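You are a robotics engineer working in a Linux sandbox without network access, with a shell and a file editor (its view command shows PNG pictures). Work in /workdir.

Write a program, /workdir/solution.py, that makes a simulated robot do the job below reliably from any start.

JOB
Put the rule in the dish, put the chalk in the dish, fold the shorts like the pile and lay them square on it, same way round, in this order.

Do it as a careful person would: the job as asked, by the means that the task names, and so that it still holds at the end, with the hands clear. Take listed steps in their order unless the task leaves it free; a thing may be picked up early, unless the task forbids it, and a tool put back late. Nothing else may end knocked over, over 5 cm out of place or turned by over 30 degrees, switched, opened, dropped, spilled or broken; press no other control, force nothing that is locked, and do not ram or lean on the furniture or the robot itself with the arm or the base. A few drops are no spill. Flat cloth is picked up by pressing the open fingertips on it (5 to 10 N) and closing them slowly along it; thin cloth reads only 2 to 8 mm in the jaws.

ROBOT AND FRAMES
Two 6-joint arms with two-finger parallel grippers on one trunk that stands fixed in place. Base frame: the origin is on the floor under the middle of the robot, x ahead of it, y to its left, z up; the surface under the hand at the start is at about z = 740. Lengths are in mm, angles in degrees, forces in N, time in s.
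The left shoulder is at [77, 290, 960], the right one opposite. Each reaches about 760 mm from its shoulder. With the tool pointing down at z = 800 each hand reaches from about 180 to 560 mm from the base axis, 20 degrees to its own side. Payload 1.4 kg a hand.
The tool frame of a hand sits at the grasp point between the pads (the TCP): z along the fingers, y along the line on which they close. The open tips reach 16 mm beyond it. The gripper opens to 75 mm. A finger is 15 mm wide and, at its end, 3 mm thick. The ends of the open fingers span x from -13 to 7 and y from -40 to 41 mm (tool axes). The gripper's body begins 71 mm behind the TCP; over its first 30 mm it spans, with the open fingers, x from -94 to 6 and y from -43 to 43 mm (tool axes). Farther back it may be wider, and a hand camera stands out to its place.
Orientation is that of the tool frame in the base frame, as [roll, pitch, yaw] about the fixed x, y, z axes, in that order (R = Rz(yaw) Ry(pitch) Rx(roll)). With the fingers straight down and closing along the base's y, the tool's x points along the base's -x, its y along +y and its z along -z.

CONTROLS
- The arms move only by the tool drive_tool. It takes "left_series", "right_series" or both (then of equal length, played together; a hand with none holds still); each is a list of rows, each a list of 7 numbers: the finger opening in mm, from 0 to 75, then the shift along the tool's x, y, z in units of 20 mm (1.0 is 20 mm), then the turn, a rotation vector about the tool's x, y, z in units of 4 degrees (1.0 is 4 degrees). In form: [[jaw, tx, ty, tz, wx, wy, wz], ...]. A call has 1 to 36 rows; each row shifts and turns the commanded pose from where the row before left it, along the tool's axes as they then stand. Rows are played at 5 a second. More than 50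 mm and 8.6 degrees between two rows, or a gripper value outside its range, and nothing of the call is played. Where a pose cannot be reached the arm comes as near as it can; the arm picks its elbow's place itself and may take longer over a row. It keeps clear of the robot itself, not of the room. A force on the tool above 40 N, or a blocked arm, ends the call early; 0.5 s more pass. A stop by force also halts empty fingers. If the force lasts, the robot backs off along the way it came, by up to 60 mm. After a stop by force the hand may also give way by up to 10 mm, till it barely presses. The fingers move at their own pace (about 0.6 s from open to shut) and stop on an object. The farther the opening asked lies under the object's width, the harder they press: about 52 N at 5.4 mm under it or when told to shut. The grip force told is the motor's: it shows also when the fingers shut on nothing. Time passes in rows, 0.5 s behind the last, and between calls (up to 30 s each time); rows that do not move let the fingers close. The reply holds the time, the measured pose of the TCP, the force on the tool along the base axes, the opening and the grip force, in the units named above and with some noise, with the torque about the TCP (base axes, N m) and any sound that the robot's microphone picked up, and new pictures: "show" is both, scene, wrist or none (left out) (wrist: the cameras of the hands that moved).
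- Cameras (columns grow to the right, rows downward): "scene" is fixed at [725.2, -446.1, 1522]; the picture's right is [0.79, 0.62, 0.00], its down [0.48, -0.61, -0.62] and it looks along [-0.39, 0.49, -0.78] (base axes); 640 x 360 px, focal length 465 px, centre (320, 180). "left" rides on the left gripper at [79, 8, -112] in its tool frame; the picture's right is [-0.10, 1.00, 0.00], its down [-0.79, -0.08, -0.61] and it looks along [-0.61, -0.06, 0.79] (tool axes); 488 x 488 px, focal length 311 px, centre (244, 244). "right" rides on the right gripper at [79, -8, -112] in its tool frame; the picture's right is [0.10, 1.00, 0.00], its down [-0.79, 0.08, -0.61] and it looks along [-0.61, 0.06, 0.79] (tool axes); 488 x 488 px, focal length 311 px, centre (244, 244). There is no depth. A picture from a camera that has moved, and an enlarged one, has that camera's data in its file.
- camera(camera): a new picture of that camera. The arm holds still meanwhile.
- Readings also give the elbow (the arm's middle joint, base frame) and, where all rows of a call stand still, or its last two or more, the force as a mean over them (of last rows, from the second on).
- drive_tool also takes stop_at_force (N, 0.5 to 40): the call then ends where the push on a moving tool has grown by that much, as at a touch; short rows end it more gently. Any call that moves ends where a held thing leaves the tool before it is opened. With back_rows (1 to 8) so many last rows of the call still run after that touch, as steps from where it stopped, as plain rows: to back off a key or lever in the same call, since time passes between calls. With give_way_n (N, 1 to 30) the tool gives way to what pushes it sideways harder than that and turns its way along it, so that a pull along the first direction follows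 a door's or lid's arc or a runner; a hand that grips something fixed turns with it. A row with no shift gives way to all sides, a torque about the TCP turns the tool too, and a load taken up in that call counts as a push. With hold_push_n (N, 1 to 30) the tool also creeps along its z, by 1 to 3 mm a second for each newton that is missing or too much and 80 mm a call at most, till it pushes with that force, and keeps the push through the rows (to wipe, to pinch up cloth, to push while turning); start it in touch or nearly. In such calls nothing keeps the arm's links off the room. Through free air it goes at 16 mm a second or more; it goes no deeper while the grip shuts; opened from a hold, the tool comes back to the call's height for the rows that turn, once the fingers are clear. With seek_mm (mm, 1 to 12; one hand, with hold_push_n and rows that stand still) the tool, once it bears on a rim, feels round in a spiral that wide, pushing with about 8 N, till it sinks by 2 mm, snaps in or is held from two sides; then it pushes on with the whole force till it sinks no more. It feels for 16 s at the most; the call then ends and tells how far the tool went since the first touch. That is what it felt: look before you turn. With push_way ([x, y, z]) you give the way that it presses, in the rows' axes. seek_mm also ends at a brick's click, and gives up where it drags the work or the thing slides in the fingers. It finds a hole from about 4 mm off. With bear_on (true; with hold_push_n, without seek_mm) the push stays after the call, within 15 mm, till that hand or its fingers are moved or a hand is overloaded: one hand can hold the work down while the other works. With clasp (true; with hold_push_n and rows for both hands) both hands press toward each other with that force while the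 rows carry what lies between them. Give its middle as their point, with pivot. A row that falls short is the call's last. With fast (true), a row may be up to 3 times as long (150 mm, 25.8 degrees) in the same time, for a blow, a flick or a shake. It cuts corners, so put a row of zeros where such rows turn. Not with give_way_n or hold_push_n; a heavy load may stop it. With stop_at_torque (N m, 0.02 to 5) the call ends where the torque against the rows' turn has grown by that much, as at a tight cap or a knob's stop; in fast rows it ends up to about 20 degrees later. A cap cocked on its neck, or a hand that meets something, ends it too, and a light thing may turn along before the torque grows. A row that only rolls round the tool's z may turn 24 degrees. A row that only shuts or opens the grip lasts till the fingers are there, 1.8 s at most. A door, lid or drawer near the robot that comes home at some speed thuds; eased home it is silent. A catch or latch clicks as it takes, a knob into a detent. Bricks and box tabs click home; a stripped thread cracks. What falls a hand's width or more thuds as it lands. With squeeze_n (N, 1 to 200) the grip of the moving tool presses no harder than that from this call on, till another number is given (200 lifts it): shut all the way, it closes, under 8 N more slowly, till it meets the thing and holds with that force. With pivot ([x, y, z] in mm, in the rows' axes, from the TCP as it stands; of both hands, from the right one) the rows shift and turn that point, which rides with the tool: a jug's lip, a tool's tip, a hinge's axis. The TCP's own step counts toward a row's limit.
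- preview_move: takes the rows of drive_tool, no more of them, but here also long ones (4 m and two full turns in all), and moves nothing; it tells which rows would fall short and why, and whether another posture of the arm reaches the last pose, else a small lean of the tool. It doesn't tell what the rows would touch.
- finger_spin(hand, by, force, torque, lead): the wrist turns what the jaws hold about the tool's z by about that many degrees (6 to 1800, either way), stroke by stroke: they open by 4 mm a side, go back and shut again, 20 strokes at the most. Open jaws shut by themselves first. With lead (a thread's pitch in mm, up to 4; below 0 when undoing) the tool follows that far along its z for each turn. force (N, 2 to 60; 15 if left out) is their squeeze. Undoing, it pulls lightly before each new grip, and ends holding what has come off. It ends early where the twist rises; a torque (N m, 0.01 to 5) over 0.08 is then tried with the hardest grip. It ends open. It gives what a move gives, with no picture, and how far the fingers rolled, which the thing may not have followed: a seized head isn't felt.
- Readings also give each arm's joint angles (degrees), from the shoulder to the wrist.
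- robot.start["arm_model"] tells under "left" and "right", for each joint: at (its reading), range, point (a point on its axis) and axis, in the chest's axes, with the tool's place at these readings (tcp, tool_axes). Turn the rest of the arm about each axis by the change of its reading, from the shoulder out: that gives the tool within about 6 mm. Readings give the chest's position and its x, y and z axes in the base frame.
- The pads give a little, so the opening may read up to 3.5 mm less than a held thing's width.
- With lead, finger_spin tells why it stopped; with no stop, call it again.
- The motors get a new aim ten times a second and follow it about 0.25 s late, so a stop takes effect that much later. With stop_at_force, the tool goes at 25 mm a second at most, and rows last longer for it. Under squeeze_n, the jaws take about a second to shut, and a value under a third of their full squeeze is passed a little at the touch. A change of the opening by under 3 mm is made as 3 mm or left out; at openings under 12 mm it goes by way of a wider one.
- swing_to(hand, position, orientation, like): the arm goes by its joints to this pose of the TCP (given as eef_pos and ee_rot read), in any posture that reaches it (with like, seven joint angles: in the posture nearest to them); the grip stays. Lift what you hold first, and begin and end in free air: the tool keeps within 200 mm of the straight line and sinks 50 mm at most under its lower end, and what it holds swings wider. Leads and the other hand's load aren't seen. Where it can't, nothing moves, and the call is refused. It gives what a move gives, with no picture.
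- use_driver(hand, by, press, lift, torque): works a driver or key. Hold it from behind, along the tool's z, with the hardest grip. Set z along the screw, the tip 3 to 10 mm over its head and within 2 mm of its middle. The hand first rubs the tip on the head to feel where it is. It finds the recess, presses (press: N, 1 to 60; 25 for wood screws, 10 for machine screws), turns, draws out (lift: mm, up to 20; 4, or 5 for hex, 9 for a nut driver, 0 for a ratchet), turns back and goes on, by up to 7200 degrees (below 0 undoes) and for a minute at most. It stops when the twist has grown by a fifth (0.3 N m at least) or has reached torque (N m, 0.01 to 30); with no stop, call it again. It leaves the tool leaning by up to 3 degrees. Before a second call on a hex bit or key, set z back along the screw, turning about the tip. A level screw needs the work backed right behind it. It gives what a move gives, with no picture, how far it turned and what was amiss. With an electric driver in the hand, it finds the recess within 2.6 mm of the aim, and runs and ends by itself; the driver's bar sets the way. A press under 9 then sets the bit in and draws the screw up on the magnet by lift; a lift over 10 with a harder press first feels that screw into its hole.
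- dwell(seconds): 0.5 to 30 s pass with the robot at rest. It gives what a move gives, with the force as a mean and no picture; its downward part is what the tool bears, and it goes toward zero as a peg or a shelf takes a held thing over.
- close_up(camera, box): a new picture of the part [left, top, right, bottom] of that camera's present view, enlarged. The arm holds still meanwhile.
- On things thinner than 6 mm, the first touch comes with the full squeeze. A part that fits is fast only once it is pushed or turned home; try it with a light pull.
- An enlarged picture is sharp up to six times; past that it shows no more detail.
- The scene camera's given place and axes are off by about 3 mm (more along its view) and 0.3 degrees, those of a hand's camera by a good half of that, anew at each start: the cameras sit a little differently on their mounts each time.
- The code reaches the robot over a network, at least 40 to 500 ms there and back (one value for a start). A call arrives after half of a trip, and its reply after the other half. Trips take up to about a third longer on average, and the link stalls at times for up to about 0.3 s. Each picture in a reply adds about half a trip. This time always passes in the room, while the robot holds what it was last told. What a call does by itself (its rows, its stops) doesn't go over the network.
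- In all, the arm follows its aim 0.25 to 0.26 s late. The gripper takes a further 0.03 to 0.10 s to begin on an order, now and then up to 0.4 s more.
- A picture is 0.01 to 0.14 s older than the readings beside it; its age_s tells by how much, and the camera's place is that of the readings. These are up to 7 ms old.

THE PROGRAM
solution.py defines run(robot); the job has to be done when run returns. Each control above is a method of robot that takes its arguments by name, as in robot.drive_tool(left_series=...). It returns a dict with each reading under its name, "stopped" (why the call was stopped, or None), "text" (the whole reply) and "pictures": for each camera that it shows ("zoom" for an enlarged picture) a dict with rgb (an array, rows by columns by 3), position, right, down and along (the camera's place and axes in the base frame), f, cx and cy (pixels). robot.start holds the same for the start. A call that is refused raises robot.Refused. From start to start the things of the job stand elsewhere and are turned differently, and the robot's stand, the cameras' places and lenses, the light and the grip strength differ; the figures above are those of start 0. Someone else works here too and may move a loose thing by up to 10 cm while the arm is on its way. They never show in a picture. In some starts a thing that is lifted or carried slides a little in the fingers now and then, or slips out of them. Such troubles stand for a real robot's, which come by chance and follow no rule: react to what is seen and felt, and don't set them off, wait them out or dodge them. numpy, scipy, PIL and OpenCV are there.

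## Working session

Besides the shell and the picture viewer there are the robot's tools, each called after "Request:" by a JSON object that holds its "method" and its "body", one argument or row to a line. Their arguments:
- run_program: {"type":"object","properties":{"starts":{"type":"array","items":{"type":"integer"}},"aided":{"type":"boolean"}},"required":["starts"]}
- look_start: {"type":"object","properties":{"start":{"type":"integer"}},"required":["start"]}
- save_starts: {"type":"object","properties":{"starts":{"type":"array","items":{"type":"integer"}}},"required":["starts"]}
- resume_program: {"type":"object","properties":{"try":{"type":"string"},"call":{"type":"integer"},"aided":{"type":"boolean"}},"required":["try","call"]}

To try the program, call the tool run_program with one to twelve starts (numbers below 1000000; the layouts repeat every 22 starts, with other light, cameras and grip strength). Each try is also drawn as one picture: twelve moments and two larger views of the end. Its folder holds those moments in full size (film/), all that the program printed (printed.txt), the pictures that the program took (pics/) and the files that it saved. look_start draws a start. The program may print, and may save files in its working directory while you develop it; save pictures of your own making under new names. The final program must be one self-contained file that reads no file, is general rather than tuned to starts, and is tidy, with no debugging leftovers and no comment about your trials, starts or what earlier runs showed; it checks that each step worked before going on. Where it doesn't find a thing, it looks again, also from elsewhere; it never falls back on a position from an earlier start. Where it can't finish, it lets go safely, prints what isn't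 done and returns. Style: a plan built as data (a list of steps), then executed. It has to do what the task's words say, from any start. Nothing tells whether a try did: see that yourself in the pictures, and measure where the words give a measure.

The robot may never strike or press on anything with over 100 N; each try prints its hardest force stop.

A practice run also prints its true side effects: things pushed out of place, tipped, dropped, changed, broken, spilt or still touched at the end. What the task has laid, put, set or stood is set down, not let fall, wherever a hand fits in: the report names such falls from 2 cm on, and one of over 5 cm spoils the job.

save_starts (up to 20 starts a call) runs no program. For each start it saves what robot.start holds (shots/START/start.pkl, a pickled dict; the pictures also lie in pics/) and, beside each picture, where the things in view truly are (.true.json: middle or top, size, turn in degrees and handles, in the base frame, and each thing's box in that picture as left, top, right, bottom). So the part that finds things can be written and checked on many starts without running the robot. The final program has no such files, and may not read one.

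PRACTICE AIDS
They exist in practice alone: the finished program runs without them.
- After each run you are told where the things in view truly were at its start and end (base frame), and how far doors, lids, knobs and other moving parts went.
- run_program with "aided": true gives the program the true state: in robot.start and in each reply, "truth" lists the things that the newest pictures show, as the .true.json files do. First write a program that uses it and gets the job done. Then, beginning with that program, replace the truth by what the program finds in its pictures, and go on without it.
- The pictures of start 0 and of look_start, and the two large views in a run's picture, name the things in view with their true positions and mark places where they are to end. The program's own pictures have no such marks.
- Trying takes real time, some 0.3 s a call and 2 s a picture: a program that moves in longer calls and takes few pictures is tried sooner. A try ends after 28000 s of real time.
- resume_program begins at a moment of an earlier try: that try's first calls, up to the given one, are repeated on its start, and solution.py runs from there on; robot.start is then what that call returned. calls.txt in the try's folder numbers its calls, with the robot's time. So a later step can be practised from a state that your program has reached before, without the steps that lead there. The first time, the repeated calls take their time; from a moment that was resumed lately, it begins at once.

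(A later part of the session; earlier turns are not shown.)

```bash
cd /workdir && cat src/c_vision.py src/d_hands.py
```

```text
# ---------------------------------------------------------------- pictures

Rim = namedtuple('Rim', 'points normals slopes blur')


class FixedCamera:
    """The scene camera: its error is a small shift and turn."""

    spread = np.r_[[3.] * 3, np.radians([.3] * 3)]
    jitter = spread / 100

    def __init__(self):
        self.error = np.zeros(6)

    def camera_chain(self, place):
        return free_screws(place), np.zeros(6)


class Sight:
    """A picture, sorted into cloth, bare table and bright colours, with its camera's true place."""

    def __init__(self, picture, holder, balls):
        self.holder, self.slack = holder, np.zeros(6)
        self.focal, self.centre = picture['f'], np.array([picture['cx'], picture['cy']])
        self.read_place = np.array(picture['position'])
        self.read_axes = np.c_[picture['right'], picture['down'], picture['along']]
        screws, self.sag = holder.camera_chain(self.read_place)
        self.screws = np.r_[screws, free_screws(self.read_place)]
        self.correct()

        image = cv2.GaussianBlur(picture['rgb'].astype(np.float32), (0, 0), .9)
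        pale = image.min(-1)
        white = np.median(image[pale >= np.percentile(pale, 94)], axis=0)
        if white.min() < .8 * white.max():
            white = np.full(3, 210, np.float32)
        self.hue, self.saturation, self.value = cv2.split(cv2.cvtColor(image / white, cv2.COLOR_RGB2HSV))
        self.cloth = self.coloured(CLOTH_HUES, .16, .08) & (self.saturation < .7)
        robot = np.zeros(pale.shape, np.uint8)
        for (right, down, depth), radius in zip((balls[:, :3] - self.read_place) @ self.read_axes, balls[:, 3]):
            if depth > radius:
                middle = self.centre + self.focal * np.array([right, down]) / depth
                cv2.circle(robot, middle.astype(int).tolist(), int(self.focal * radius / depth), 1, -1)
        self.bare = (self.saturation < .2) & (self.value > .36) & ~self.coloured(CLOTH_HUES, .06) & (robot == 0)

    def correct(self):
        turn, shift, _ = chain(self.screws, np.r_[self.holder.error + self.sag, self.slack])
        self.place, self.axes = turn @ self.read_place + shift, turn @ self.read_axes

    def coloured(self, hues, saturation=.42, value=.15):
        mask = (self.hue >= hues[0]) & (self.hue < hues[1]) & (self.saturation > saturation) & (self.value > value)
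        return cv2.morphologyEx(mask.astype(np.uint8), cv2.MORPH_OPEN, np.ones((3, 3))) > 0

    def ground(self, pixels, z):
        """Where the rays through these pixels meet the level z."""
        rays = raised((pixels + .5 - self.centre) / self.focal, 1.) @ self.axes.T
        return self.place[:2] + rays[..., :2] * (z - self.place[2]) / np.minimum(rays[..., 2:], -.01)

    def pixels(self, points):
        seen = (points - self.place) @ self.axes
        return self.centre - .5 + self.focal * seen[..., :2] / np.maximum(seen[..., 2:], 1.)

    @staticmethod
    def at(mask, pixels):
        column, row = np.moveaxis(np.round(pixels).astype(int), -1, 0)
        inside = (row >= 0) & (row < mask.shape[0]) & (column >= 0) & (column < mask.shape[1])
        return inside & mask[row * inside, column * inside]

    def rim(self, z, doubt=2.5, radius=3.):
        """Where cloth borders on the bare table, for rounded edges at height z, give or take doubt."""
        pixels, outward = [np.zeros((0, 2))], [np.zeros((0, 2))]
        for contour in cv2.findContours(self.cloth.astype(np.uint8), cv2.RETR_LIST, cv2.CHAIN_APPROX_NONE)[0]:
            if len(contour) > 60:
                line = gaussian_filter1d(contour[:, 0].astype(float), 2.5, axis=0, mode='wrap')
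                normal = (np.roll(line, -2, 0) - np.roll(line, 2, 0))[:, ::-1] * [-1, 1]
                normal /= norm(normal)[:, None] + 1e-9
                clear = self.at(self.bare, line + 4 * normal) | self.at(self.bare, line + 7 * normal)
                pixels.append((line + .5 * normal)[clear][::3])
                outward.append(normal[clear][::3])
        pixels, outward = np.vstack(pixels), np.vstack(outward)
        points = self.ground(pixels, z)
        normals = (self.ground(pixels + outward[:, ::-1] * [-1, 1], z) - points)[:, ::-1] * [-1, 1]
        normals /= norm(normals)[:, None] + 1e-9
        grain = ((self.ground(pixels + outward, z) - points) * normals).sum(1)
        normals *= np.sign(grain)[:, None]
        slopes = ((points - self.place[:2]) * normals).sum(1) / (self.place[2] - z)
        points = points - normals * (radius * (np.hypot(1, slopes) - 1))[:, None]
        blur = np.sqrt(1 + (.6 * grain) ** 2 + (doubt * slopes) ** 2)
        good = (np.abs(slopes) < 2.5) & (np.abs(grain) < 6)
        return Rim(points[good], normals[good], slopes[good], blur[good])

    def box(self, thing, z=TABLE):
        """The frame of a thing that stands at height z, if the picture shows all of it."""
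        mask = cv2.morphologyEx(self.coloured(thing.hues).astype(np.uint8), cv2.MORPH_CLOSE, np.ones((5, 5)))
        parts = sorted(cv2.findContours(mask, cv2.RETR_EXTERNAL, cv2.CHAIN_APPROX_SIMPLE)[0],
                       key=cv2.contourArea, reverse=True)[:3]
        for contour in parts + [np.vstack(parts[:count]) for count in range(2, len(parts) + 1)]:
            hull = cv2.convexHull(contour)[:, 0]
            low, high = (self.ground(hull, level).astype(np.float32) for level in (z, z + thing.height))
            area, shared = cv2.intersectConvexConvex(low, high)
            if area > 0:
                middle, (length, width), angle = cv2.minAreaRect(shared)
                if length < width:
                    length, width, angle = width, length, angle + 90
                frame = Frame(middle, wrap(angle, 180))
                if shared[:, 0, 0].min() < PLATE[0] - 10 and .75 * thing.length < length < thing.length:
                    frame, length = frame.moved(u=(length - thing.length) / 2), thing.length    # end under the plate
                if (-14 < length - thing.length < 10 and abs(width - thing.width) < 9
                        and (WORKSPACE[0] < middle).all() and (middle < WORKSPACE[1]).all()):
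                    return frame
        return None

    def shows(self, thing, frame):
        """Whether the thing's colour is seen along much of the place where it is thought to lie."""
        line = frame.world(np.linspace([-thing.length / 2, 0], [thing.length / 2, 0], 20))
        return self.at(self.coloured(thing.hues), self.pixels(raised(line, TABLE + thing.height * .7))).mean() > .55

    def agrees(self, thing, frame):
        """Whether the picture shows no bare table where the thing is thought to stand, and it nowhere else."""
        half = np.array([thing.length, thing.width]) / 2
        inner = frame.world(np.mgrid[-1:1:15j, -1:1:15j].reshape(2, -1).T * (half - 8))
        pixels = np.argwhere(self.coloured(thing.hues))[::7, ::-1]
        beyond = np.min([(np.abs(frame.local(self.ground(pixels, z))) - half).max(1)
                         for z in (TABLE, TABLE + thing.height / 2, TABLE + thing.height)], axis=0)
        return (len(pixels) > 50 and ((beyond > 9) & (beyond < 120)).mean() < .02
                and self.at(self.bare, self.pixels(raised(inner, TABLE + thing.height))).mean() < .03)


def pairs(rim, points, normals, gate):
    """For each point of a rim, the nearest given point that faces the same way, and whether it is near."""
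    distance, nearest = cKDTree(np.c_[points, normals * gate * 1.5]).query(np.c_[rim.points, rim.normals * gate * 1.5])
    return nearest, distance < gate + 6


def calibrate(sights, within=None, gates=(50, 40, 30, 20, 12, 8, 5, 5)):
    """Finds the errors of arms and scene camera that make all sights agree on the cloth's outline."""
    holders = list(dict.fromkeys(sight.holder for sight in sights))
    parts = [holder.error for holder in holders] + [sight.slack for sight in sights]
    spread = np.concatenate([holder.spread for holder in holders] + [sight.holder.jitter for sight in sights])
    columns = np.split(np.arange(len(spread)), np.cumsum([len(part) for part in parts])[:-1])
    for gate in gates:
        views = []
        for index, sight in enumerate(sights):
            rim = sight.rim(TABLE + 4)
            if within is not None:
                rim = Rim(*(part[within(rim.points)] for part in rim))
            if len(rim.points) > 10:
                plane = raised(rim.normals, rim.slopes)
                own = np.r_[columns[holders.index(sight.holder)], columns[len(holders) + index]]
                effects = np.zeros((len(plane), len(spread)))
                effects[:, own] = np.c_[np.cross(raised(rim.points, TABLE + 4), plane), plane] @ sight.screws.T
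                views.append((rim, effects))
        matrix, pull = np.diag(spread ** -2), -np.concatenate(parts) / spread ** 2
        for index, (rim, effects) in enumerate(views):
            for other, other_effects in views[:index]:
                nearest, near = pairs(rim, other.points, other.normals, gate)
                misses = ((rim.points - other.points[nearest]) * rim.normals).sum(1)
                noise = rim.blur ** 2 + other.blur[nearest] ** 2
                weights = near / (noise + misses ** 2 * noise / (noise + gate ** 2 / 9)) / (3 * len(views))
                rows = effects - other_effects[nearest]
                matrix += rows.T @ (rows * weights[:, None])
                pull -= rows.T @ (misses * weights)
        change = np.linalg.solve(matrix, pull)
        for part, own in zip(parts, columns):
            part += change[own]
        for sight in sights:
            sight.correct()


def patches(sights, z=TABLE + 4, cell=2.):
    """The outlines of the patches of cloth that the sights show at height z, the largest first."""
    plan = np.stack(np.meshgrid(*(np.arange(low, high, cell) for low, high in WORKSPACE.T)), -1)
    points, votes = raised(plan, z), 0.
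    for sight in sights:
        pixels = sight.pixels(points)
        sharpness = (sight.focal * (sight.place[2] - z) / norm(points - sight.place) ** 2) ** 2
        votes += sharpness * (sight.at(sight.cloth, pixels) * 1. - sight.at(sight.bare, pixels))
    mask = cv2.morphologyEx((votes > 0).astype(np.uint8), cv2.MORPH_OPEN, np.ones((5, 5)))
    contours = sorted(cv2.findContours(mask, cv2.RETR_EXTERNAL, cv2.CHAIN_APPROX_NONE)[0], key=cv2.contourArea)
    return [WORKSPACE[0] + cell * gaussian_filter1d(contour[:, 0].astype(float), 1.5, axis=0, mode='wrap')
            for contour in contours[::-1] if cv2.contourArea(contour) * cell ** 2 > 15000]


def outward(outline):
    """The outward normals of a closed outline."""
    normals = (np.roll(outline, -3, 0) - np.roll(outline, 3, 0))[:, ::-1] * [-1, 1]
    return normals / norm(normals)[:, None] * np.sign((normals * (outline - outline.mean(0))).sum())


def straight(first, last):
    """The points of a straight edge and its normals, which point to its left."""
    points = np.linspace(first, last, int(norm(np.subtract(last, first)) / 2) + 2)
    return points, np.tile(Frame(first, heading(points[1] - points[0])).v, (len(points), 1))


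def track(sights, frame, edges, z, doubt=2.5, rise=1., least_slope=-3., first_gate=40., trust=(40., 40., 10.)):
    """Moves a frame till its edges (points, normals) lie on the rims of cloth that the sights show.

    The edges lie at height z, all of them give or take rise, each one give or take doubt.
    trust is how far the frame's u, v and angle may be off beforehand.
    Returns the frame, how unsure these three still are, and the edges' height.
    """
    points, normals = (np.vstack(part) for part in zip(*edges))
    rim = Rim(*(np.concatenate(part) for part in zip(*(sight.rim(z, doubt) for sight in sights))))
    rim = Rim(*(part[rim.slopes > least_slope] for part in rim))
    moved, prior = np.zeros(4), np.diag(np.r_[trust, rise] ** -2.)
    for gate in np.geomspace(first_gate, 5, 9):
        seen = rim._replace(points=frame.local(rim.points - moved[3] * rim.slopes[:, None] * rim.normals),
                            normals=rim.normals @ frame.axes.T)
        nearest, near = pairs(seen, points, normals, gate)
        on, facing = points[nearest], normals[nearest]
        misses = ((seen.points - on) * facing).sum(1)
        weights = near / (rim.blur ** 2 + misses ** 2 * rim.blur ** 2 / (rim.blur ** 2 + gate ** 2 / 9)) / 10
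        rows = np.c_[facing, np.radians(on[:, 0] * facing[:, 1] - on[:, 1] * facing[:, 0]), rim.slopes]
        unsure = np.linalg.inv(prior + rows.T @ (rows * weights[:, None]))
        change = unsure @ (rows.T @ (misses * weights) - prior @ moved)
        frame, moved = frame.moved(*change[:3]), moved + change
    return frame, np.sqrt(np.diag(unsure))[:3], z + moved[3]


class Shorts:
    """The shape of shorts that lie open, in a frame at the crotch with u toward the waist."""

    def __init__(self, outline):
        tree, middle = cKDTree(outline), outline.mean(0)

        def lopsided(guess):
            frame = Frame(middle, guess[0]).moved(v=guess[1])
            return np.minimum(tree.query(frame.world(frame.local(outline[::4]) * [1, -1]))[0], 20).mean()

        first = min(((angle, 0.) for angle in range(-90, 90, 3)), key=lopsided)
        fit = minimize(lopsided, first, method='Nelder-Mead', options=dict(initial_simplex=first + 3 * np.eye(3, 2)))
        frame = Frame(middle, fit.x[0]).moved(v=fit.x[1])
        local = frame.local(outline)
        self.frame = frame.moved(u=local[np.abs(local[:, 1]) < 4, 0].min())
        self.points = self.frame.local(outline)
        self.normals = outward(self.points)
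        self.waist = np.median(self.points[(self.normals[:, 0] > .9) & (np.abs(self.points[:, 1]) < 150), 0])
        self.width = np.abs(self.points[:, 1]).max()
        seam = self.points[(self.normals[:, 1] > .6) & (self.points[:, 1] > self.width / 2)]
        self.seam = seam[np.argsort(seam[:, 0])]
        self.hem = self.seam[0, 0]
        self.lie_open = fit.fun < 6 and self.hem < -80 and abs(self.frame.angle) < 35

    def side(self, u):
        """How far the left side seam lies from the middle line."""
        return np.interp(u, *self.seam.T)

    def right_half(self):
        keep = self.points[:, 1] < -110
        return self.points[keep], self.normals[keep]


# ---------------------------------------------------------------- moving

class Hands:
    """Moves both arms in true poses and takes pictures."""

    def __init__(self, robot):
        self.robot, self.scene = robot, FixedCamera()
        self.arms = {side: Arm(robot.start, side) for side in SIDES}
        self.jaws = {side: 75. for side in SIDES}

    def pose(self, side):
        return self.arms[side].true(self.arms[side].joints)

    def aimed(self, side):
        """The pose that a hand was last told to take."""
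        return self.arms[side].true(self.arms[side].command)

    def holds(self, side, least=1.):
        return self.jaws[side] == 0 and self.arms[side].width > least

    def look(self, *cameras):
        balls = np.vstack([arm.balls() for arm in self.arms.values()])
        return [Sight(self.robot.camera(camera=name)['pictures'][name], self.arms.get(name, self.scene), balls)
                for name in cameras]

    def look_at(self, side, target, offset):
        """Takes a picture of target from about that far off."""
        other = self.arms[SIDES[side == 'left']]
        self.travel(**{side: self.arms[side].aim(target, target + offset, other)})
        return self.look(side)

    def play(self, rows, **options):
        """Plays rows of any number. Tells why they stopped early, if so."""
        for first in range(0, len(next(iter(rows.values()))), 36):
            reply = self.robot.drive_tool(**{side + '_series': series[first:first + 36]
                                             for side, series in rows.items()}, **options)
            for arm in self.arms.values():
                arm.read(reply)
            if reply['stopped']:
                break
        for arm in map(self.arms.get, rows):
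            if reply['stopped'] or 'out of reach' in reply['text'] and np.abs(arm.joints - arm.command).max() > .07:
                arm.command = arm.joints
            elif 'hold_push_n' in options:
                arm.rebase(UP * (arm.forward(arm.joints)[0] - arm.forward(arm.command)[0]))
        return reply['stopped']

    def move(self, keys, step=30., by_joints=False, rest=0, **options):
        """Drives the hands through their lists of key poses, in step, then lets them rest for some rows."""
        keys = {side: [self.aimed(side), *poses] for side, poses in keys.items()}
        counts = np.max([[self.arms[side].count(first, last, step, by_joints) for first, last in zip(poses, poses[1:])]
                         for side, poses in keys.items()], axis=0)
        rows = {}
        for side, poses in keys.items():
            arm, way, jaws = self.arms[side], [self.arms[side].command], []
            for first, last, count in zip(poses, poses[1:], counts):
                self.jaws[side] = self.jaws[side] if last.jaw is None else float(last.jaw)
                way += list(arm.between(first, last, count, by_joints)[1:])
                jaws += [self.jaws[side]] * count
            shifts, turns = arm.steps(way + way[-1:] * rest)
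            rows[side] = np.c_[jaws + jaws[-1:] * rest, shifts / 20, turns / 4].tolist()
            arm.command = way[-1]
        return self.play(rows, **options)

    def travel(self, **goals):
        """Swings the hands through free air."""
        if self.move({side: [goal] for side, goal in goals.items()}, 38., by_joints=True):
            raise Failed('a hand was stopped on its way')

    def settle(self, step=30., **goals):
        """Goes straight to poses in free air, and makes up for what the soft joints stay behind."""
        for _ in range(3):
            stopped = self.move({side: [goal] for side, goal in goals.items()}, step, rest=3)
            misses = {side: self.pose(side).tip - goal.tip for side, goal in goals.items()}
            if stopped or max(map(norm, misses.values())) < 4.5:
                return stopped
            for side, miss in misses.items():
                self.arms[side].rebase(.6 * miss)

    def grip(self, side, jaw, rows=4, **options):
        self.jaws[side] = float(jaw)
        return self.play({side: [[self.jaws[side]] + [0.] * 6] * rows}, **options)

    def pressing(self, side, force):
        """The options of a call in which the hand presses down with this force."""
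        return dict(hold_push_n=force, push_way=(-self.pose(side).axes[2]).tolist())

    def touch(self, side, force):
        """Lets the hand sink until it bears on something."""
        for _ in range(6):
            height = self.pose(side).tip[2]
            self.grip(side, self.jaws[side], 3, **self.pressing(side, force))
            if height - self.pose(side).tip[2] < 4:
                return
        raise Failed(f'the {side} hand finds nothing under it')

    def withdraw(self, *sides):
        """Draws open hands back along their fingers, and up."""
        self.move({side: [backed(self.aimed(side), 40, 15), backed(self.aimed(side), 60, 70)] for side in sides})

    def park(self, *sides):
        self.travel(**{side: Pose(np.array(PARKED[side][:3]), tool_axes(*PARKED[side][3:]), 75) for side in sides})
```

```bash
cd /workdir && cat src/f_cloth.py
```

```text
# ---------------------------------------------------------------- folding

Grip = namedtuple('Grip', 'along frame')      # a place of the left side seam, and where that part of it lies


def pinch(hands, side, force, highest):
    """Presses the open fingertips on cloth, unless they land on something higher, and closes them along it."""
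    hands.touch(side, force)
    if hands.pose(side).tip[2] > highest:
        return False
    hands.grip(side, 0, 5, squeeze_n=20, **hands.pressing(side, force))
    return hands.holds(side)


def carry(hands, stations, step):
    """Moves hands that hold cloth through stations (a pose for each), and makes sure that they still do."""
    keys = {side: [station[side] for station in stations] for side in stations[0]}
    if hands.move(keys, step) or not all(hands.holds(side, .3) for side in keys):
        raise Failed('the cloth has slipped out of the fingers')


def stroke(hands, start, shift):
    """Slides cloth by pressing the open fingertips of the left hand on it, from the frame start on."""
    pose = hands.arms['left'].reach(raised(start.origin, TABLE + 6), start.angle, 10, jaw=75, level=20.)
    hands.travel(left=backed(pose, 30, 70))
    hands.settle(left=backed(pose, 0, 12))
    hands.touch('left', 8)
    goal = hands.pose('left').tip[:2] + shift
    for _ in range(4):
        rest = goal - hands.pose('left').tip[:2]
        if rest @ shift < 3 * norm(shift):
            break
        pose = hands.aimed('left')
        hands.move(dict(left=[pose._replace(tip=pose.tip + raised(rest, 0))]), 6., **hands.pressing('left', 8))
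    hands.move(dict(left=[backed(hands.pose('left'), 0, 5), backed(hands.pose('left'), 0, 70)]), 15.)


def seam_place(job, side, inset=0.):
    """The frame at the place of the left side seam that a hand is to take, or that far within."""
    along, frame = job.grips[side]
    return frame.moved(along, job.shorts.side(along) - inset)


def locate_grip(job, side, sights, off):
    """Fits the frame of a grip to the corner of the shorts that it belongs to, which is off by about that much."""
    shorts, (along, frame) = job.shorts, job.grips[side]
    near = norm(shorts.points - [along, shorts.side(along)]) < 150
    frame = track(sights, frame, [(shorts.points[near], shorts.normals[near])], TABLE + 4, first_gate=off + 15,
                  trust=(off, off, off / 6))[0]
    job.grips[side] = Grip(along, frame)


def beyond_reach(job):
    """How far the shorts have to come back for the right hand to reach its place with level fingertips."""
    place = seam_place(job, 'right', 12)
    for back in range(0, 300, 5):
        lean = job.hands.arms['right'].lean(raised(place.world([-back, 0]), TABLE + 18), place.angle, 30, -2,
                                            level=30., floor=TABLE + 28)
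        if lean and lean[1] <= 0:
            return back
    raise Failed('the shorts lie out of reach')


def gap_to_dish(job):
    """How far the dish stands from the place of the left hand."""
    corners = np.array([[1, 1], [1, -1], [-1, -1], [-1, 1]]) * [DISH.length / 2, DISH.width / 2]
    rim = job.places[DISH].world(np.linspace(corners, np.roll(corners, 1, 0), 40).reshape(-1, 2))
    rim = seam_place(job, 'left').local(rim)
    return rim[np.abs(rim[:, 0]) < 25, 1].min(initial=np.inf)


def make_room(job):
    """Finds the shorts anew, and slides them till both hands can get at their left side seam."""
    hands, shorts = job.hands, job.shorts
    along = dict(left=shorts.hem + 55, right=shorts.waist - 72)
    hands.park('left')
    for _ in range(7):
        sights = look_at_corners(hands, job.frame.world(shorts.points))
        job.frame = track(sights, job.frame, [(shorts.points, shorts.normals)], TABLE + 4, first_gate=110)[0]
        job.places[DISH] = spot(sights, DISH) or job.places[DISH]
        for side in SIDES:
            job.grips[side] = Grip(along[side], job.frame)
            locate_grip(job, side, sights, 30.)
        back, gap = beyond_reach(job), gap_to_dish(job)
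        print('   need', back, gap, job.grips)
        if back:
            along['right'] = shorts.waist - TUNE['far']
            stroke(hands, job.frame.moved(*TUNE['at']), -min(.6 * back + 10, 80) * job.frame.u)
        elif gap < FINGER_ROOM:
            stroke(hands, seam_place(job, 'left', 62), (gap - FINGER_ROOM - 12) * job.frame.v)
        else:
            return
    raise Failed('the hands find no room at the side of the shorts')


def take_edge(job, side, pitch):
    """Pinches up the left side seam. Tells how much cloth there is between the grip and the middle line."""
    hands = job.hands
    for opening, depth in EDGE_BITES:
        def above():
            place = seam_place(job, side, depth - opening / 2)
            return hands.arms[side].reach(raised(place.origin, TABLE + 18), place.angle, pitch, -2, opening,
                                          level=30., floor=TABLE + 28)

        hands.travel(**{side: backed(above(), 30, 70, 75)})
        locate_grip(job, side, hands.look(side), 12.)
        hands.settle(**{side: above()})
        if pinch(hands, side, 7, TABLE + 14):
            hands.move({side: [backed(hands.aimed(side), 0, 25)]}, rest=2)
            if hands.holds(side, 1.5):
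                return job.shorts.side(job.grips[side].along) - depth
        hands.grip(side, opening)
        hands.withdraw(side)
    raise Failed(f'the {side} hand gets no hold of the shorts')


def fold_lengthwise(job):
    """Lays the left half over the right half, by its side seam."""
    hands, shorts = job.hands, job.shorts
    pitch = dict(left=-5, right=30)
    span = {side: take_edge(job, side, pitch[side]) for side in SIDES}

    def grips(frame, places, rolls):
        """The poses of both hands, at places (shift along the seam, v, height) in a frame."""
        tips = {side: raised(frame.world([job.grips[side].along + u, v]), TABLE + height)
                for side, (u, v, height) in places.items()}
        return {side: hands.arms[side].reach(tips[side], frame.angle, pitch[side], roll, short=100)
                for side, roll in zip(SIDES, rolls)}

    def lifted(out, up, slope):
        """Both grips in one plane of that slope, the left one at these parts of its span."""
        way = np.array([0, np.cos(np.radians(slope)), np.sin(np.radians(slope))])
        return {side: span['left'] * np.array([0, out, up]) - (span['left'] - span[side]) * way for side in SIDES}

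    def over(part):
        """That part of the way from above the middle line down to the right side seam."""
        arc = (1 + TUNE['bulge'] * part * (1 - part)) * np.array([0, -part, 1 - part])
        return {side: (span[side] - 8) * arc + part * np.array(TUNE[side]) + 20 * UP for side in SIDES}

    # Lifting the seam slides the shorts to the left, where the left hand can follow them down again.
    goal = Frame(*FOLDING_PLACE)
    midway = Frame((job.frame.origin + goal.origin) / 2, (job.frame.angle + goal.angle) / 2)
    carry(hands, [grips(job.frame, lifted(1, .36, 20), (-10, 0)), grips(midway, lifted(.85, .71, 45), (-35, 0)),
                  grips(goal, lifted(.63, .95, 62), (-50, 10))], 30.)
    carry(hands, [grips(goal, over(part), (-65, TUNE['rr'] / 2)) for part in (0, .25, .5)], 25.)
    job.frame = track(hands.look(*SIDES, 'scene'), goal, [shorts.right_half()], TABLE + 4, first_gate=70)[0]
    landing = grips(job.frame, over(1), (TUNE['lr'], TUNE['rr']))
    carry(hands, [grips(job.frame, over(.75), (-60, TUNE['rr'])), landing], 15.)
    hands.settle(**landing)

    # The strip that was in the jaws stands up: the open fingers stroke it outward and flat.
    opened = {side: Pose(raised(pose.tip[:2], TABLE + TUNE['h'] + 15 * abs(pose.axes[2, 1])), pose.axes, 30)
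              for side, pose in landing.items()}
    hands.settle(**opened)
    hands.move({side: [pose._replace(tip=pose.tip + raised(-out * job.frame.v, up)) for out, up in ((70, 0), (80, 30))]
                for side, pose in opened.items()}, 12.)
    hands.withdraw(*SIDES)
    hands.park(*SIDES)


def locate_halved(job):
    """Finds where the halved shorts lie, and makes sure that they are halved."""
    hands, shorts = job.hands, job.shorts
    sights = []
    for side, target, offset in (('right', [-120, -260], [60, 0]), ('right', [220, -170], [-120, -20]),
                                 ('left', [180, -20], [-100, 20]), ('left', [-100, -40], [40, 20])):
        sights += hands.look_at(side, raised(job.frame.world(target), TABLE), raised(offset @ job.frame.axes, 340))
        if target[0] * (side == 'right' or -1) > 0:
            hands.park(side)
    job.frame = track(sights, job.frame, [shorts.right_half()], TABLE + 4, first_gate=90)[0]
    outline = job.frame.local(patches(sights, TABLE + 8)[0])
    print('halved', outline.min(0), outline.max(0), [np.median(outline[(outward(outline)[:, 1] > .9) & (abs(outline[:, 0] - u) < 30), 1]) for u in (40, 140, 240)])


def fold_across(job):
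    """Lifts the halved shorts by the crease till the legs hang, and lays them back on their legs."""
    hands, shorts, frame = job.hands, job.shorts, job.frame
    crease = shorts.waist - job.pile.length + TUNE['crease']
    legs = crease - shorts.hem
    places = dict(left=(crease + TUNE['skew'], -40.), right=(crease - TUNE['skew'], 30 - shorts.side(crease)))
    pitch = dict(left=32, right=12)

    def grips(ahead, height, roll, jaw=None):
        return {side: hands.arms[side].reach(raised(frame.moved(u=ahead).world(places[side]), TABLE + height),
                                             frame.angle - 87, pitch[side], roll, jaw, level=1 + 20 * (roll == 0))
                for side in SIDES}

    hands.travel(**grips(0, 90, 0, 75))
    hands.settle(**grips(0, 28, 0))
    for side in SIDES:
        if not pinch(hands, side, 12, TABLE + 30):
            raise Failed(f'the {side} hand gets no hold of the crease')
    carry(hands, [grips(ahead * legs, height * legs, roll)
                  for ahead, height, roll in ((.14, .3, 10), (.54, .7, 40), (.92, 1.06, 65))], 20.)
    carry(hands, [grips(ahead * legs, height * legs, roll)
                  for ahead, height, roll in ((.92, .93, 65), (.7, .75, 65), (.44, .5, 60), (.09, .14, 55))], 15.)
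    hands.move(dict(left=[backed(hands.aimed('left'), 0, 5, 40)]), rest=3)
    hands.withdraw('left')
    # A first short pull takes up the slack for the tow.
    pose = hands.aimed('right')
    carry(hands, [dict(right=pose._replace(tip=pose.tip + raised([-20, -20] @ frame.axes, 0)))], 15.)
    job.frame = frame.moved(shorts.waist - 25, -20)
```

```bash
cd /workdir && cat src/g_pile.py src/h_plan.py; cat dev/e21.py; cat dev/devlib.py; cat dev/mk.sh dev/sum.sh
```

```text
# ---------------------------------------------------------------- the pile
# Folded shorts have their frame where spine and waistband meet; u and v point away from them.

Pile = namedtuple('Pile', 'frame length top outline')


def straight_edges(shorts, spine=230):
    """That much of the spine of folded shorts, and the edge of their waistband."""
    return [straight([-spine, 0], [-12, 0]), straight([0, -12], [0, 12 - shorts.side(shorts.waist - 15)])]


def measure_pile(job):
    """Finds the pile: where its top pair lies, which way round, and how long it is folded."""
    hands, height, sights = job.hands, TABLE + 24, []

    def outline():
        return next((patch for patch in patches(sights, height)
                     if job.frame.local(patch.mean(0))[1] < -job.shorts.width - 50), None)

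    for target in ((430, -750), (430, -600), (620, -700), (280, -820)):
        sights += hands.look_at('right', raised(target, height), [-130, 30, 380])
        if outline() is not None:
            break
    else:
        raise Failed('the pile is not to be seen')
    for way in np.array([[1, 1], [1, -1], [-1, -1], [-1, 1]]):
        corner = outline()[(outline() @ way).argmax()]
        sights += hands.look_at('right', raised(corner - 40 * way, height), raised([-60, 40] - 50 * way, 360))
    middle, _, angle = cv2.minAreaRect(outline().astype(np.float32))
    # The folded pair leaves one corner of its rectangle empty: beside the waistband, away from the spine.
    frame = min((Frame(middle, wrap(angle + turn)) for turn in range(0, 360, 90)),
                key=lambda frame: (frame.local(outline()) @ [1, -1]).max())
    if abs(wrap(frame.angle - job.frame.angle)) > 45:
        raise Failed('the pile is turned too far for the shorts to be laid on it the same way round')
    frame = frame.moved(*frame.local(outline()).max(0))
    for edge, offset in (([-130, -30], [-30, -100]), ([-30, -90], [-140, 0]), ([-40, -40], [-100, -90])):
        sights += hands.look_at('right', raised(frame.world(edge), height), raised(offset @ frame.axes, 330))
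    frame, _, height = track(sights, frame, straight_edges(job.shorts), height - 4, rise=1.5, least_slope=.05)
    local = frame.local(outline())
    job.pile = Pile(frame.moved(3, 0, 1), 3 - np.median(local[outward(local)[:, 0] < -.9, 0]), height + 11, outline())


def watch_folded(job, slant, sure):
    """Brings the frame of the towed shorts up to date. They swing more than they stretch along their diagonal."""
    hands, diagonal = job.hands, Frame([0, 0], slant)
    target, base = raised(job.frame.world([-50, -60]), TABLE), hands.arms['left'].base
    place = base + (target[:2] - base) * min(560 / norm(target[:2] - base), .9)
    sights = hands.look_at('left', target, raised(place - target[:2], 340)) + hands.look('scene')
    edges = [tuple(map(diagonal.local, edge)) for edge in straight_edges(job.shorts, 150)]
    job.frame = track(sights, job.frame.moved(turn=slant), edges, TABLE + 9, doubt=4., rise=3.,
                      trust=(sure, 40., 5.))[0].moved(turn=-slant)


def plan_tow(start, angle, grip, goal, base):
    """The way of a grip that tows folded shorts like a trailer into the goal frame: its points and their turn.

    grip is the place of the grip in the frame of the shorts.
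    """
    corners = np.array([[0, 0], [-280, 0], [-280, -290], [0, -200]])
    climb = np.diff(np.interp(np.linspace(goal.local(start)[1], grip[1], 31), [-160, -20], [TRAILER_CLIMB, 0]))

    def tow(choice):
        length, sways = choice[0] / 30, np.interp(np.linspace(0, 4, 30), range(5), choice[1:])
        turns = climb + np.degrees(length * np.sin(np.radians(sways)) / TRAILER_LENGTH)
        pulls = np.radians(angle + np.cumsum(turns) - turns / 2 + heading(grip) + TRAILER_SKEW + sways)
        return start + length * np.cumsum(np.c_[np.cos(pulls), np.sin(pulls)], axis=0), angle + np.cumsum(turns)

    def faults(choice):
        points, angles = tow(choice)
        misses = Frame(points[-1], angles[-1]).world(corners - grip) - goal.world(corners)
        return np.r_[misses.ravel(), choice[1:] / 14, np.diff(choice[1:]) / 20,
                     np.maximum(norm(points - base) - TOW_REACH, 0) / 2]

    first = np.r_[norm(goal.world(grip) - start) + 1, np.zeros(5)]
    return tow(least_squares(faults, first, bounds=([0] + [-55] * 5, [2000] + [55] * 5), x_scale=10.).x)


def lay_on_pile(job):
    """Tows the folded shorts by the outer end of their crease up onto the pile."""
    hands, arm, pile = job.hands, job.hands.arms['right'], job.pile
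    grips = []
    slant = heading(-job.frame.local(hands.pose('right').tip))
    for _ in range(20):
        start, height = np.split(hands.pose('right').tip, [2])
        if norm(job.frame.origin - pile.frame.origin) > 110:
            watch_folded(job, slant, 8. if grips else 40.)
            if height < TABLE + 45 or not grips:
                grips.append(job.frame.local(start))
        slant = heading(-np.mean(grips, 0))
        grip = Frame([0, 0], slant).world([-norm(np.mean(grips, 0)) - 4, 0])
        angle = heading(job.frame.origin - start) - slant
        points, angles = plan_tow(start, angle, grip, pile.frame.moved(*TUNE['goal']), arm.base)
        pace = norm(points[1] - points[0])
        count = len(points) if pace * len(points) < 70 else int(min(70 / pace, len(points) / 2))
        print('   tow', hands.robot.n(), 'grip', grip, 'to go', round(pace * len(points)), 'angle', round(angles[count - 1], 1), 'end', round(angles[-1] - pile.frame.angle, 1))
        heights = np.interp(-pile.frame.local(points)[:, 1], [-190, -40, 120, 230],
                            [TABLE + 28, TABLE + TUNE['lift'], TABLE + TUNE['lift'], pile.top + 28])
        stations = [dict(right=arm.reach(raised(point, height), angle - 88, 12, 55, floor=height + 10, room=5))
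                    for point, angle, height in list(zip(points, angles, heights))[count - 1::-int(20 / pace) - 1][::-1]]
        carry(hands, stations, 22.)
        if count == len(points):
            hands.settle(**stations[-1])
        tip = hands.pose('right').tip
        drawn_up = max(tip[2] - TABLE - 50, 0) / 2      # lifted cloth spans less ground
        job.frame = Frame(tip[:2], angles[count - 1]).moved(*grip * (drawn_up / norm(grip) - 1))
        if count == len(points):
            break
    hands.move(dict(right=[backed(hands.aimed('right'), 0, 5, 40)]), rest=3)
    hands.withdraw('right')
    hands.park(*SIDES)


def locate_on_pile(job):
    """Finds the folded shorts on the pile: seen aslant across them, their edges hide those below."""
    pile, height, sights = job.pile, job.pile.top + 14, []
    for edge, offset in (([-130, -40], [0, -200]), ([-40, -100], [-200, 0]), ([-60, -60], [-170, -170])):
        sights += job.hands.look_at('right', raised(pile.frame.world(edge), height), raised(offset @ pile.frame.axes, 260))
    job.frame = track(sights, pile.frame, straight_edges(job.shorts), height, rise=3., least_slope=.6)[0]
# ---------------------------------------------------------------- the plan

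Step = namedtuple('Step', 'words action arguments', defaults=[()])

PLAN = [
    Step('look the table over', survey),
    Step('put the rule in the dish', put_in_dish, (RULE, True)),
    Step('put the chalk in the dish', put_in_dish, (CHALK, False)),
    Step('make room at the side of the shorts', make_room),
    Step('fold the shorts lengthwise', fold_lengthwise),
    Step('check that fold', locate_halved),
    Step('measure the pile', measure_pile),
    Step('fold the shorts across', fold_across),
    Step('lay the shorts on the pile', lay_on_pile),
]


def let_go(hands):
    """Sets down whatever is held, and takes the hands away."""
    for side in SIDES:
        try:
            if hands.holds(side):
                hands.touch(side, 4)
                hands.grip(side, min(hands.arms[side].width + 25, 75))
            if hands.pose(side).tip[2] < TABLE + 120:
                hands.withdraw(side)
        except (Failed, hands.robot.Refused) as trouble:
            print(f'The {side} hand is not clear: {trouble}')


def run(robot):
    job = Job(robot)
    for index, step in enumerate(PLAN):
        try:
            step.action(job, *step.arguments)
        except (Failed, robot.Refused) as trouble:
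            print(f'Stopped, because {trouble}. Not done: ' + '; '.join(step.words for step in PLAN[index:]) + '.')
            let_go(job.hands)
            return
    print('The job is done.')
TUNE = dict(bulge=.4, left=(-8, -1, 0), right=(12, -8, 0), rr=-30, h=26, lift=95, skew=0, crease=0, goal=(-3, -4), far=96, at=(-30, 75), lr=-56)
def pile_truth(job):
    p = job.hands.robot.truth['pile1']; return Frame(p['centre'][:2], p['yaw'] + 90).moved(139, 158.5)
def ints(a): return np.round(a).astype(int).tolist()
def report2(job):
    t = job.hands.robot.truth['work shorts']; P = np.array(t['own_corners'] + [t['neck']]); f = Frame(P[4, :2], heading(P[4] - P[2]) - 90)
    print('S2 result', f, 'corners', ints(f.local(np.array(t['corners']))), 'own', ints(f.local(P[:4])), 'top', t['top_z'])
def report4(job, tag):
    t = job.hands.robot.truth['work shorts']; f = pile_truth(job); g = job.pile.frame; P = np.array(t['own_corners'] + [t['neck']])
    print(tag, 'corners', ints(f.local(np.array(t['corners']))), 'own', ints(f.local(P)), 'z', ints(P[:, 2]), 'top', t['top_z'], '| seen', g.local(job.frame.origin), round(job.frame.angle - g.angle, 1), 'pile est', f.local(g.origin), round(g.angle - f.angle, 1), round(job.pile.length))
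def setup(v): TUNE.update(skew=[4, 9][v % 2])
SKIP = ('put_in_dish',)
def body(job):
    setup(variant('a')); print('TUNE', TUNE)
    for k in range(getattr(job, 'done', 0), len(PLAN)):
        step = PLAN[k]; name = step.action.__name__
        if name in SKIP: continue
        step.action(job, *step.arguments); job.done = k + 1
        if name in ('make_room', 'fold_lengthwise', 'fold_across'): snap(job, (480, -170, 750), 200)
        if name == 'fold_lengthwise': report1(job)
        if name == 'fold_across': report2(job)
        print(name, job.frame, job.pile and job.pile[:3]); checkpoint(job, name)
    g = job.pile.frame
    snap(job, (*g.world([-130, -150]), 780), 200)
    locate_on_pile(job); job.hands.look_at('right', raised(g.world([-139, -158]), 780), [-40, 40, 400]); report4(job, 'LAID')
import pickle, time, builtins, os, traceback, copy
_log=open('my.txt','a')
def print(*a): builtins.print(*a,file=_log,flush=True)
np.set_printoptions(precision=1,suppress=True,linewidth=200)
class Log:
    def __init__(self, robot, base=0):
        self.robot = robot; self.start = robot.start; self.Refused = robot.Refused; self.base = base
        self.calls = [('start', {}, robot.start)]; self.last = robot.start; self.truth = {}; self.note(robot.start)
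    def note(self, r):
        for t in r.get('truth', []): self.truth[t['name'] if t['name'] != 'folded shorts' else 'pile%d' % (t['centre'][2] > 756)] = t
    def __getattr__(self, name):
        f = getattr(self.robot, name)
        def call(**kw):
            t = time.time()
            r = f(**kw)
            r['real'] = time.time() - t
            self.calls.append((name, kw, r)); self.note(r)
            if 'left_eef_pos' in r: self.last = r
            if r.get('stopped') or 'out of reach' in r.get('text',''): print('  ! call', self.n(), r.get('stopped'), [l for l in r['text'].split('\n') if 'reach' in l])
            return r
        return call
    def n(self): return self.base + len(self.calls) - 1
    def save(self):
        pickle.dump(self.calls, open('log.pkl', 'wb'))
def variant(tag):
    for i in range(100):
        try:
            os.close(os.open(f'/tmp/variant_{tag}_{i}', os.O_CREAT | os.O_EXCL)); return i
        except FileExistsError: pass
def start_no():
    return int(os.getcwd().split('start')[-1].split('_')[0])
Frame.__repr__ = lambda f: 'F(%.1f %.1f %.1f)' % (*f.origin, f.angle)
def _dump(o):
    if isinstance(o, dict): return ('dict', [(_dump(k), _dump(v)) for k, v in o.items()])
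    if isinstance(o, list): return ('list', [_dump(v) for v in o])
    if isinstance(o, Thing): return ('thing', o.name)
    if isinstance(o, Pile): return ('pile', [_dump(v) for v in o])
    if isinstance(o, Grip): return ('grip', [_dump(v) for v in o])
    if isinstance(o, (Frame, Shorts, Arm, FixedCamera, Hands, Job)): return ('obj', type(o).__name__, _dump({k: v for k, v in vars(o).items() if k not in ('robot', 'sights')}))
    return ('raw', o)
def _load(d):
    if d[0] == 'dict': return {_load(k): _load(v) for k, v in d[1]}
    if d[0] == 'list': return [_load(v) for v in d[1]]
    if d[0] == 'thing': return dict(rule=RULE, chalk=CHALK, dish=DISH)[d[1]]
    if d[0] == 'pile': return Pile(*[_load(v) for v in d[1]])
    if d[0] == 'grip': return Grip(*[_load(v) for v in d[1]])
    if d[0] == 'obj':
        o = object.__new__(globals()[d[1]]); vars(o).update(_load(d[2])); return o
    return d[1]
def checkpoint(job, tag):
    h = job.hands; h.grip('left', h.jaws['left'], 1); r = h.robot
    pickle.dump((r.n(), _dump(job), r.truth), open('state_%d.pkl' % round(r.last['clock'] * 10), 'wb'))
    print('== checkpoint', tag, 'call', r.n(), 'clock', r.last['clock'], 'real', round(time.time() - _t0))
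_t0 = time.time()
def make_job(robot):
    if robot.start['clock'] < .05: return Job(Log(robot))
    import glob
    c = robot.start['clock']
    files = [f for f in glob.glob('/workdir/runs/*_start%d/state_*.pkl' % start_no()) if abs(int(f.split('_')[-1][:-4]) / 10 - c) < .16]
    f = sorted(files)[-1]; n, d, truth = pickle.load(open(f, 'rb')); job = _load(d)
    job.hands.robot = Log(robot, n); job.hands.robot.truth = {**truth, **job.hands.robot.truth}
    for a in job.hands.arms.values(): a.read(robot.start)
    print('resumed from', f); return job
def run(robot):
    job = make_job(robot)
    try: body(job)
    except Exception: print(traceback.format_exc()[-900:])
    finally: job.hands.robot.save()
def true_frame(job, name):
    t = job.hands.robot.truth.get(name)
    return t and Frame(t['centre'][:2], wrap(t['yaw'] + 90 * (t['size'][0] < t['size'][1]), 180))
def snap(job, centre=(450, -250, 780), half=330):
    robot = job.hands.robot
    if not hasattr(snap, 'p'): snap.p = robot.camera(camera='scene')['pictures']['scene']
    p = snap.p; d = np.array(centre) - p['position']; z = d @ p['along']
    u, v, h = p['cx'] + p['f'] * (d @ p['right']) / z, p['cy'] + p['f'] * (d @ p['down']) / z, half * p['f'] / z
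    h = min(h, 179); w = h * 16 / 9; u = np.clip(u, w, 640 - w); v = np.clip(v, h, 360 - h)
    return robot.close_up(camera='scene', box=[int(u - w), int(v - h), int(u + w), int(v + h)])
def truths(job):
    T = job.hands.robot.truth
    for k in ('work shorts', 'pile1'):
        t = T.get(k)
        if t: print('   T', k, {a: (np.round(b).astype(int).tolist() if a != 'yaw' else b) for a, b in t.items() if a in ('centre', 'size', 'yaw', 'own_corners', 'corners', 'neck', 'top_z')})
_look = Hands.look
def look(self, *cameras):
    sights = _look(self, *cameras)
    for s, c, call in zip(sights, cameras, self.robot.calls[-len(cameras):]): call[2]['pictures'][c].update(true_place=s.place, true_axes=s.axes)
    return sights
Hands.look = look
_play = Hands.play
def play(self, rows, **options):
    r = _play(self, rows, **options); self.robot.calls[-1][2]['true_tips'] = {s: (self.pose(s), self.aimed(s)) and (self.pose(s).tip, self.aimed(s).tip) for s in SIDES}; return r
Hands.play = play
_track = track; _job = [None]
def track(sights, frame, *a, **k):
    r = _track(sights, frame, *a, **k); robot = _job[0].hands.robot; t = robot.truth.get('work shorts')
    print('   track', robot.n(), frame, '->', r[0], 'sd', r[1], 'z %.1f' % r[2], 'truth', t and r[0].local(np.array(t['own_corners'] + [t['neck']])).round().astype(int).tolist()); return r
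_make_job = make_job
def make_job(robot):
    _job[0] = _make_job(robot); return _job[0]
def report1(job):
    c = np.array(job.hands.robot.truth['work shorts']['own_corners']); f = job.frame
    print('S1 result hem', f.local(c[0]) - f.local(c[1]), 'waist', f.local(c[3]) - f.local(c[2]), 'z', c[:, 2], 'top', job.hands.robot.truth['work shorts']['top_z'])
def report3(job):
    T = job.hands.robot.truth; t, p = T['work shorts'], T['pile1']; f = Frame(p['centre'][:2], p['yaw'] + 90).moved(139, 158.5)
    print('RESULT pile est', f.local(job.pile.frame.origin), round(job.pile.frame.angle - f.angle, 1), 'corners', f.local(np.array(t['corners'])).round().tolist(), 'own', f.local(np.array(t['own_corners'] + [t['neck']])).round().tolist(), 'top', t['top_z'])
#!/bin/bash
cd /workdir; rm -f /tmp/variant_*; cat src/*.py dev/devlib.py "$@" > solution.py; python3 -m py_compile solution.py; date
#!/bin/bash
cd /workdir
for d in runs/$1_start*; do echo "--- ${d##*start} $(grep -o -E "$2" $d/my.txt | head -${3:-1} | tr '\n' ' ')"; grep -E "need [1-9]|result|LAID|Failed|Error|  ! .*stopped|halved \[" $d/my.txt | sed -e 's/np.float64//g; s/{.left.*//; s/\([0-9]\.[0-9]\)[0-9]*/\1/g; s/, /,/g; s/; the commanded.*//' | cut -c1-230; done
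```

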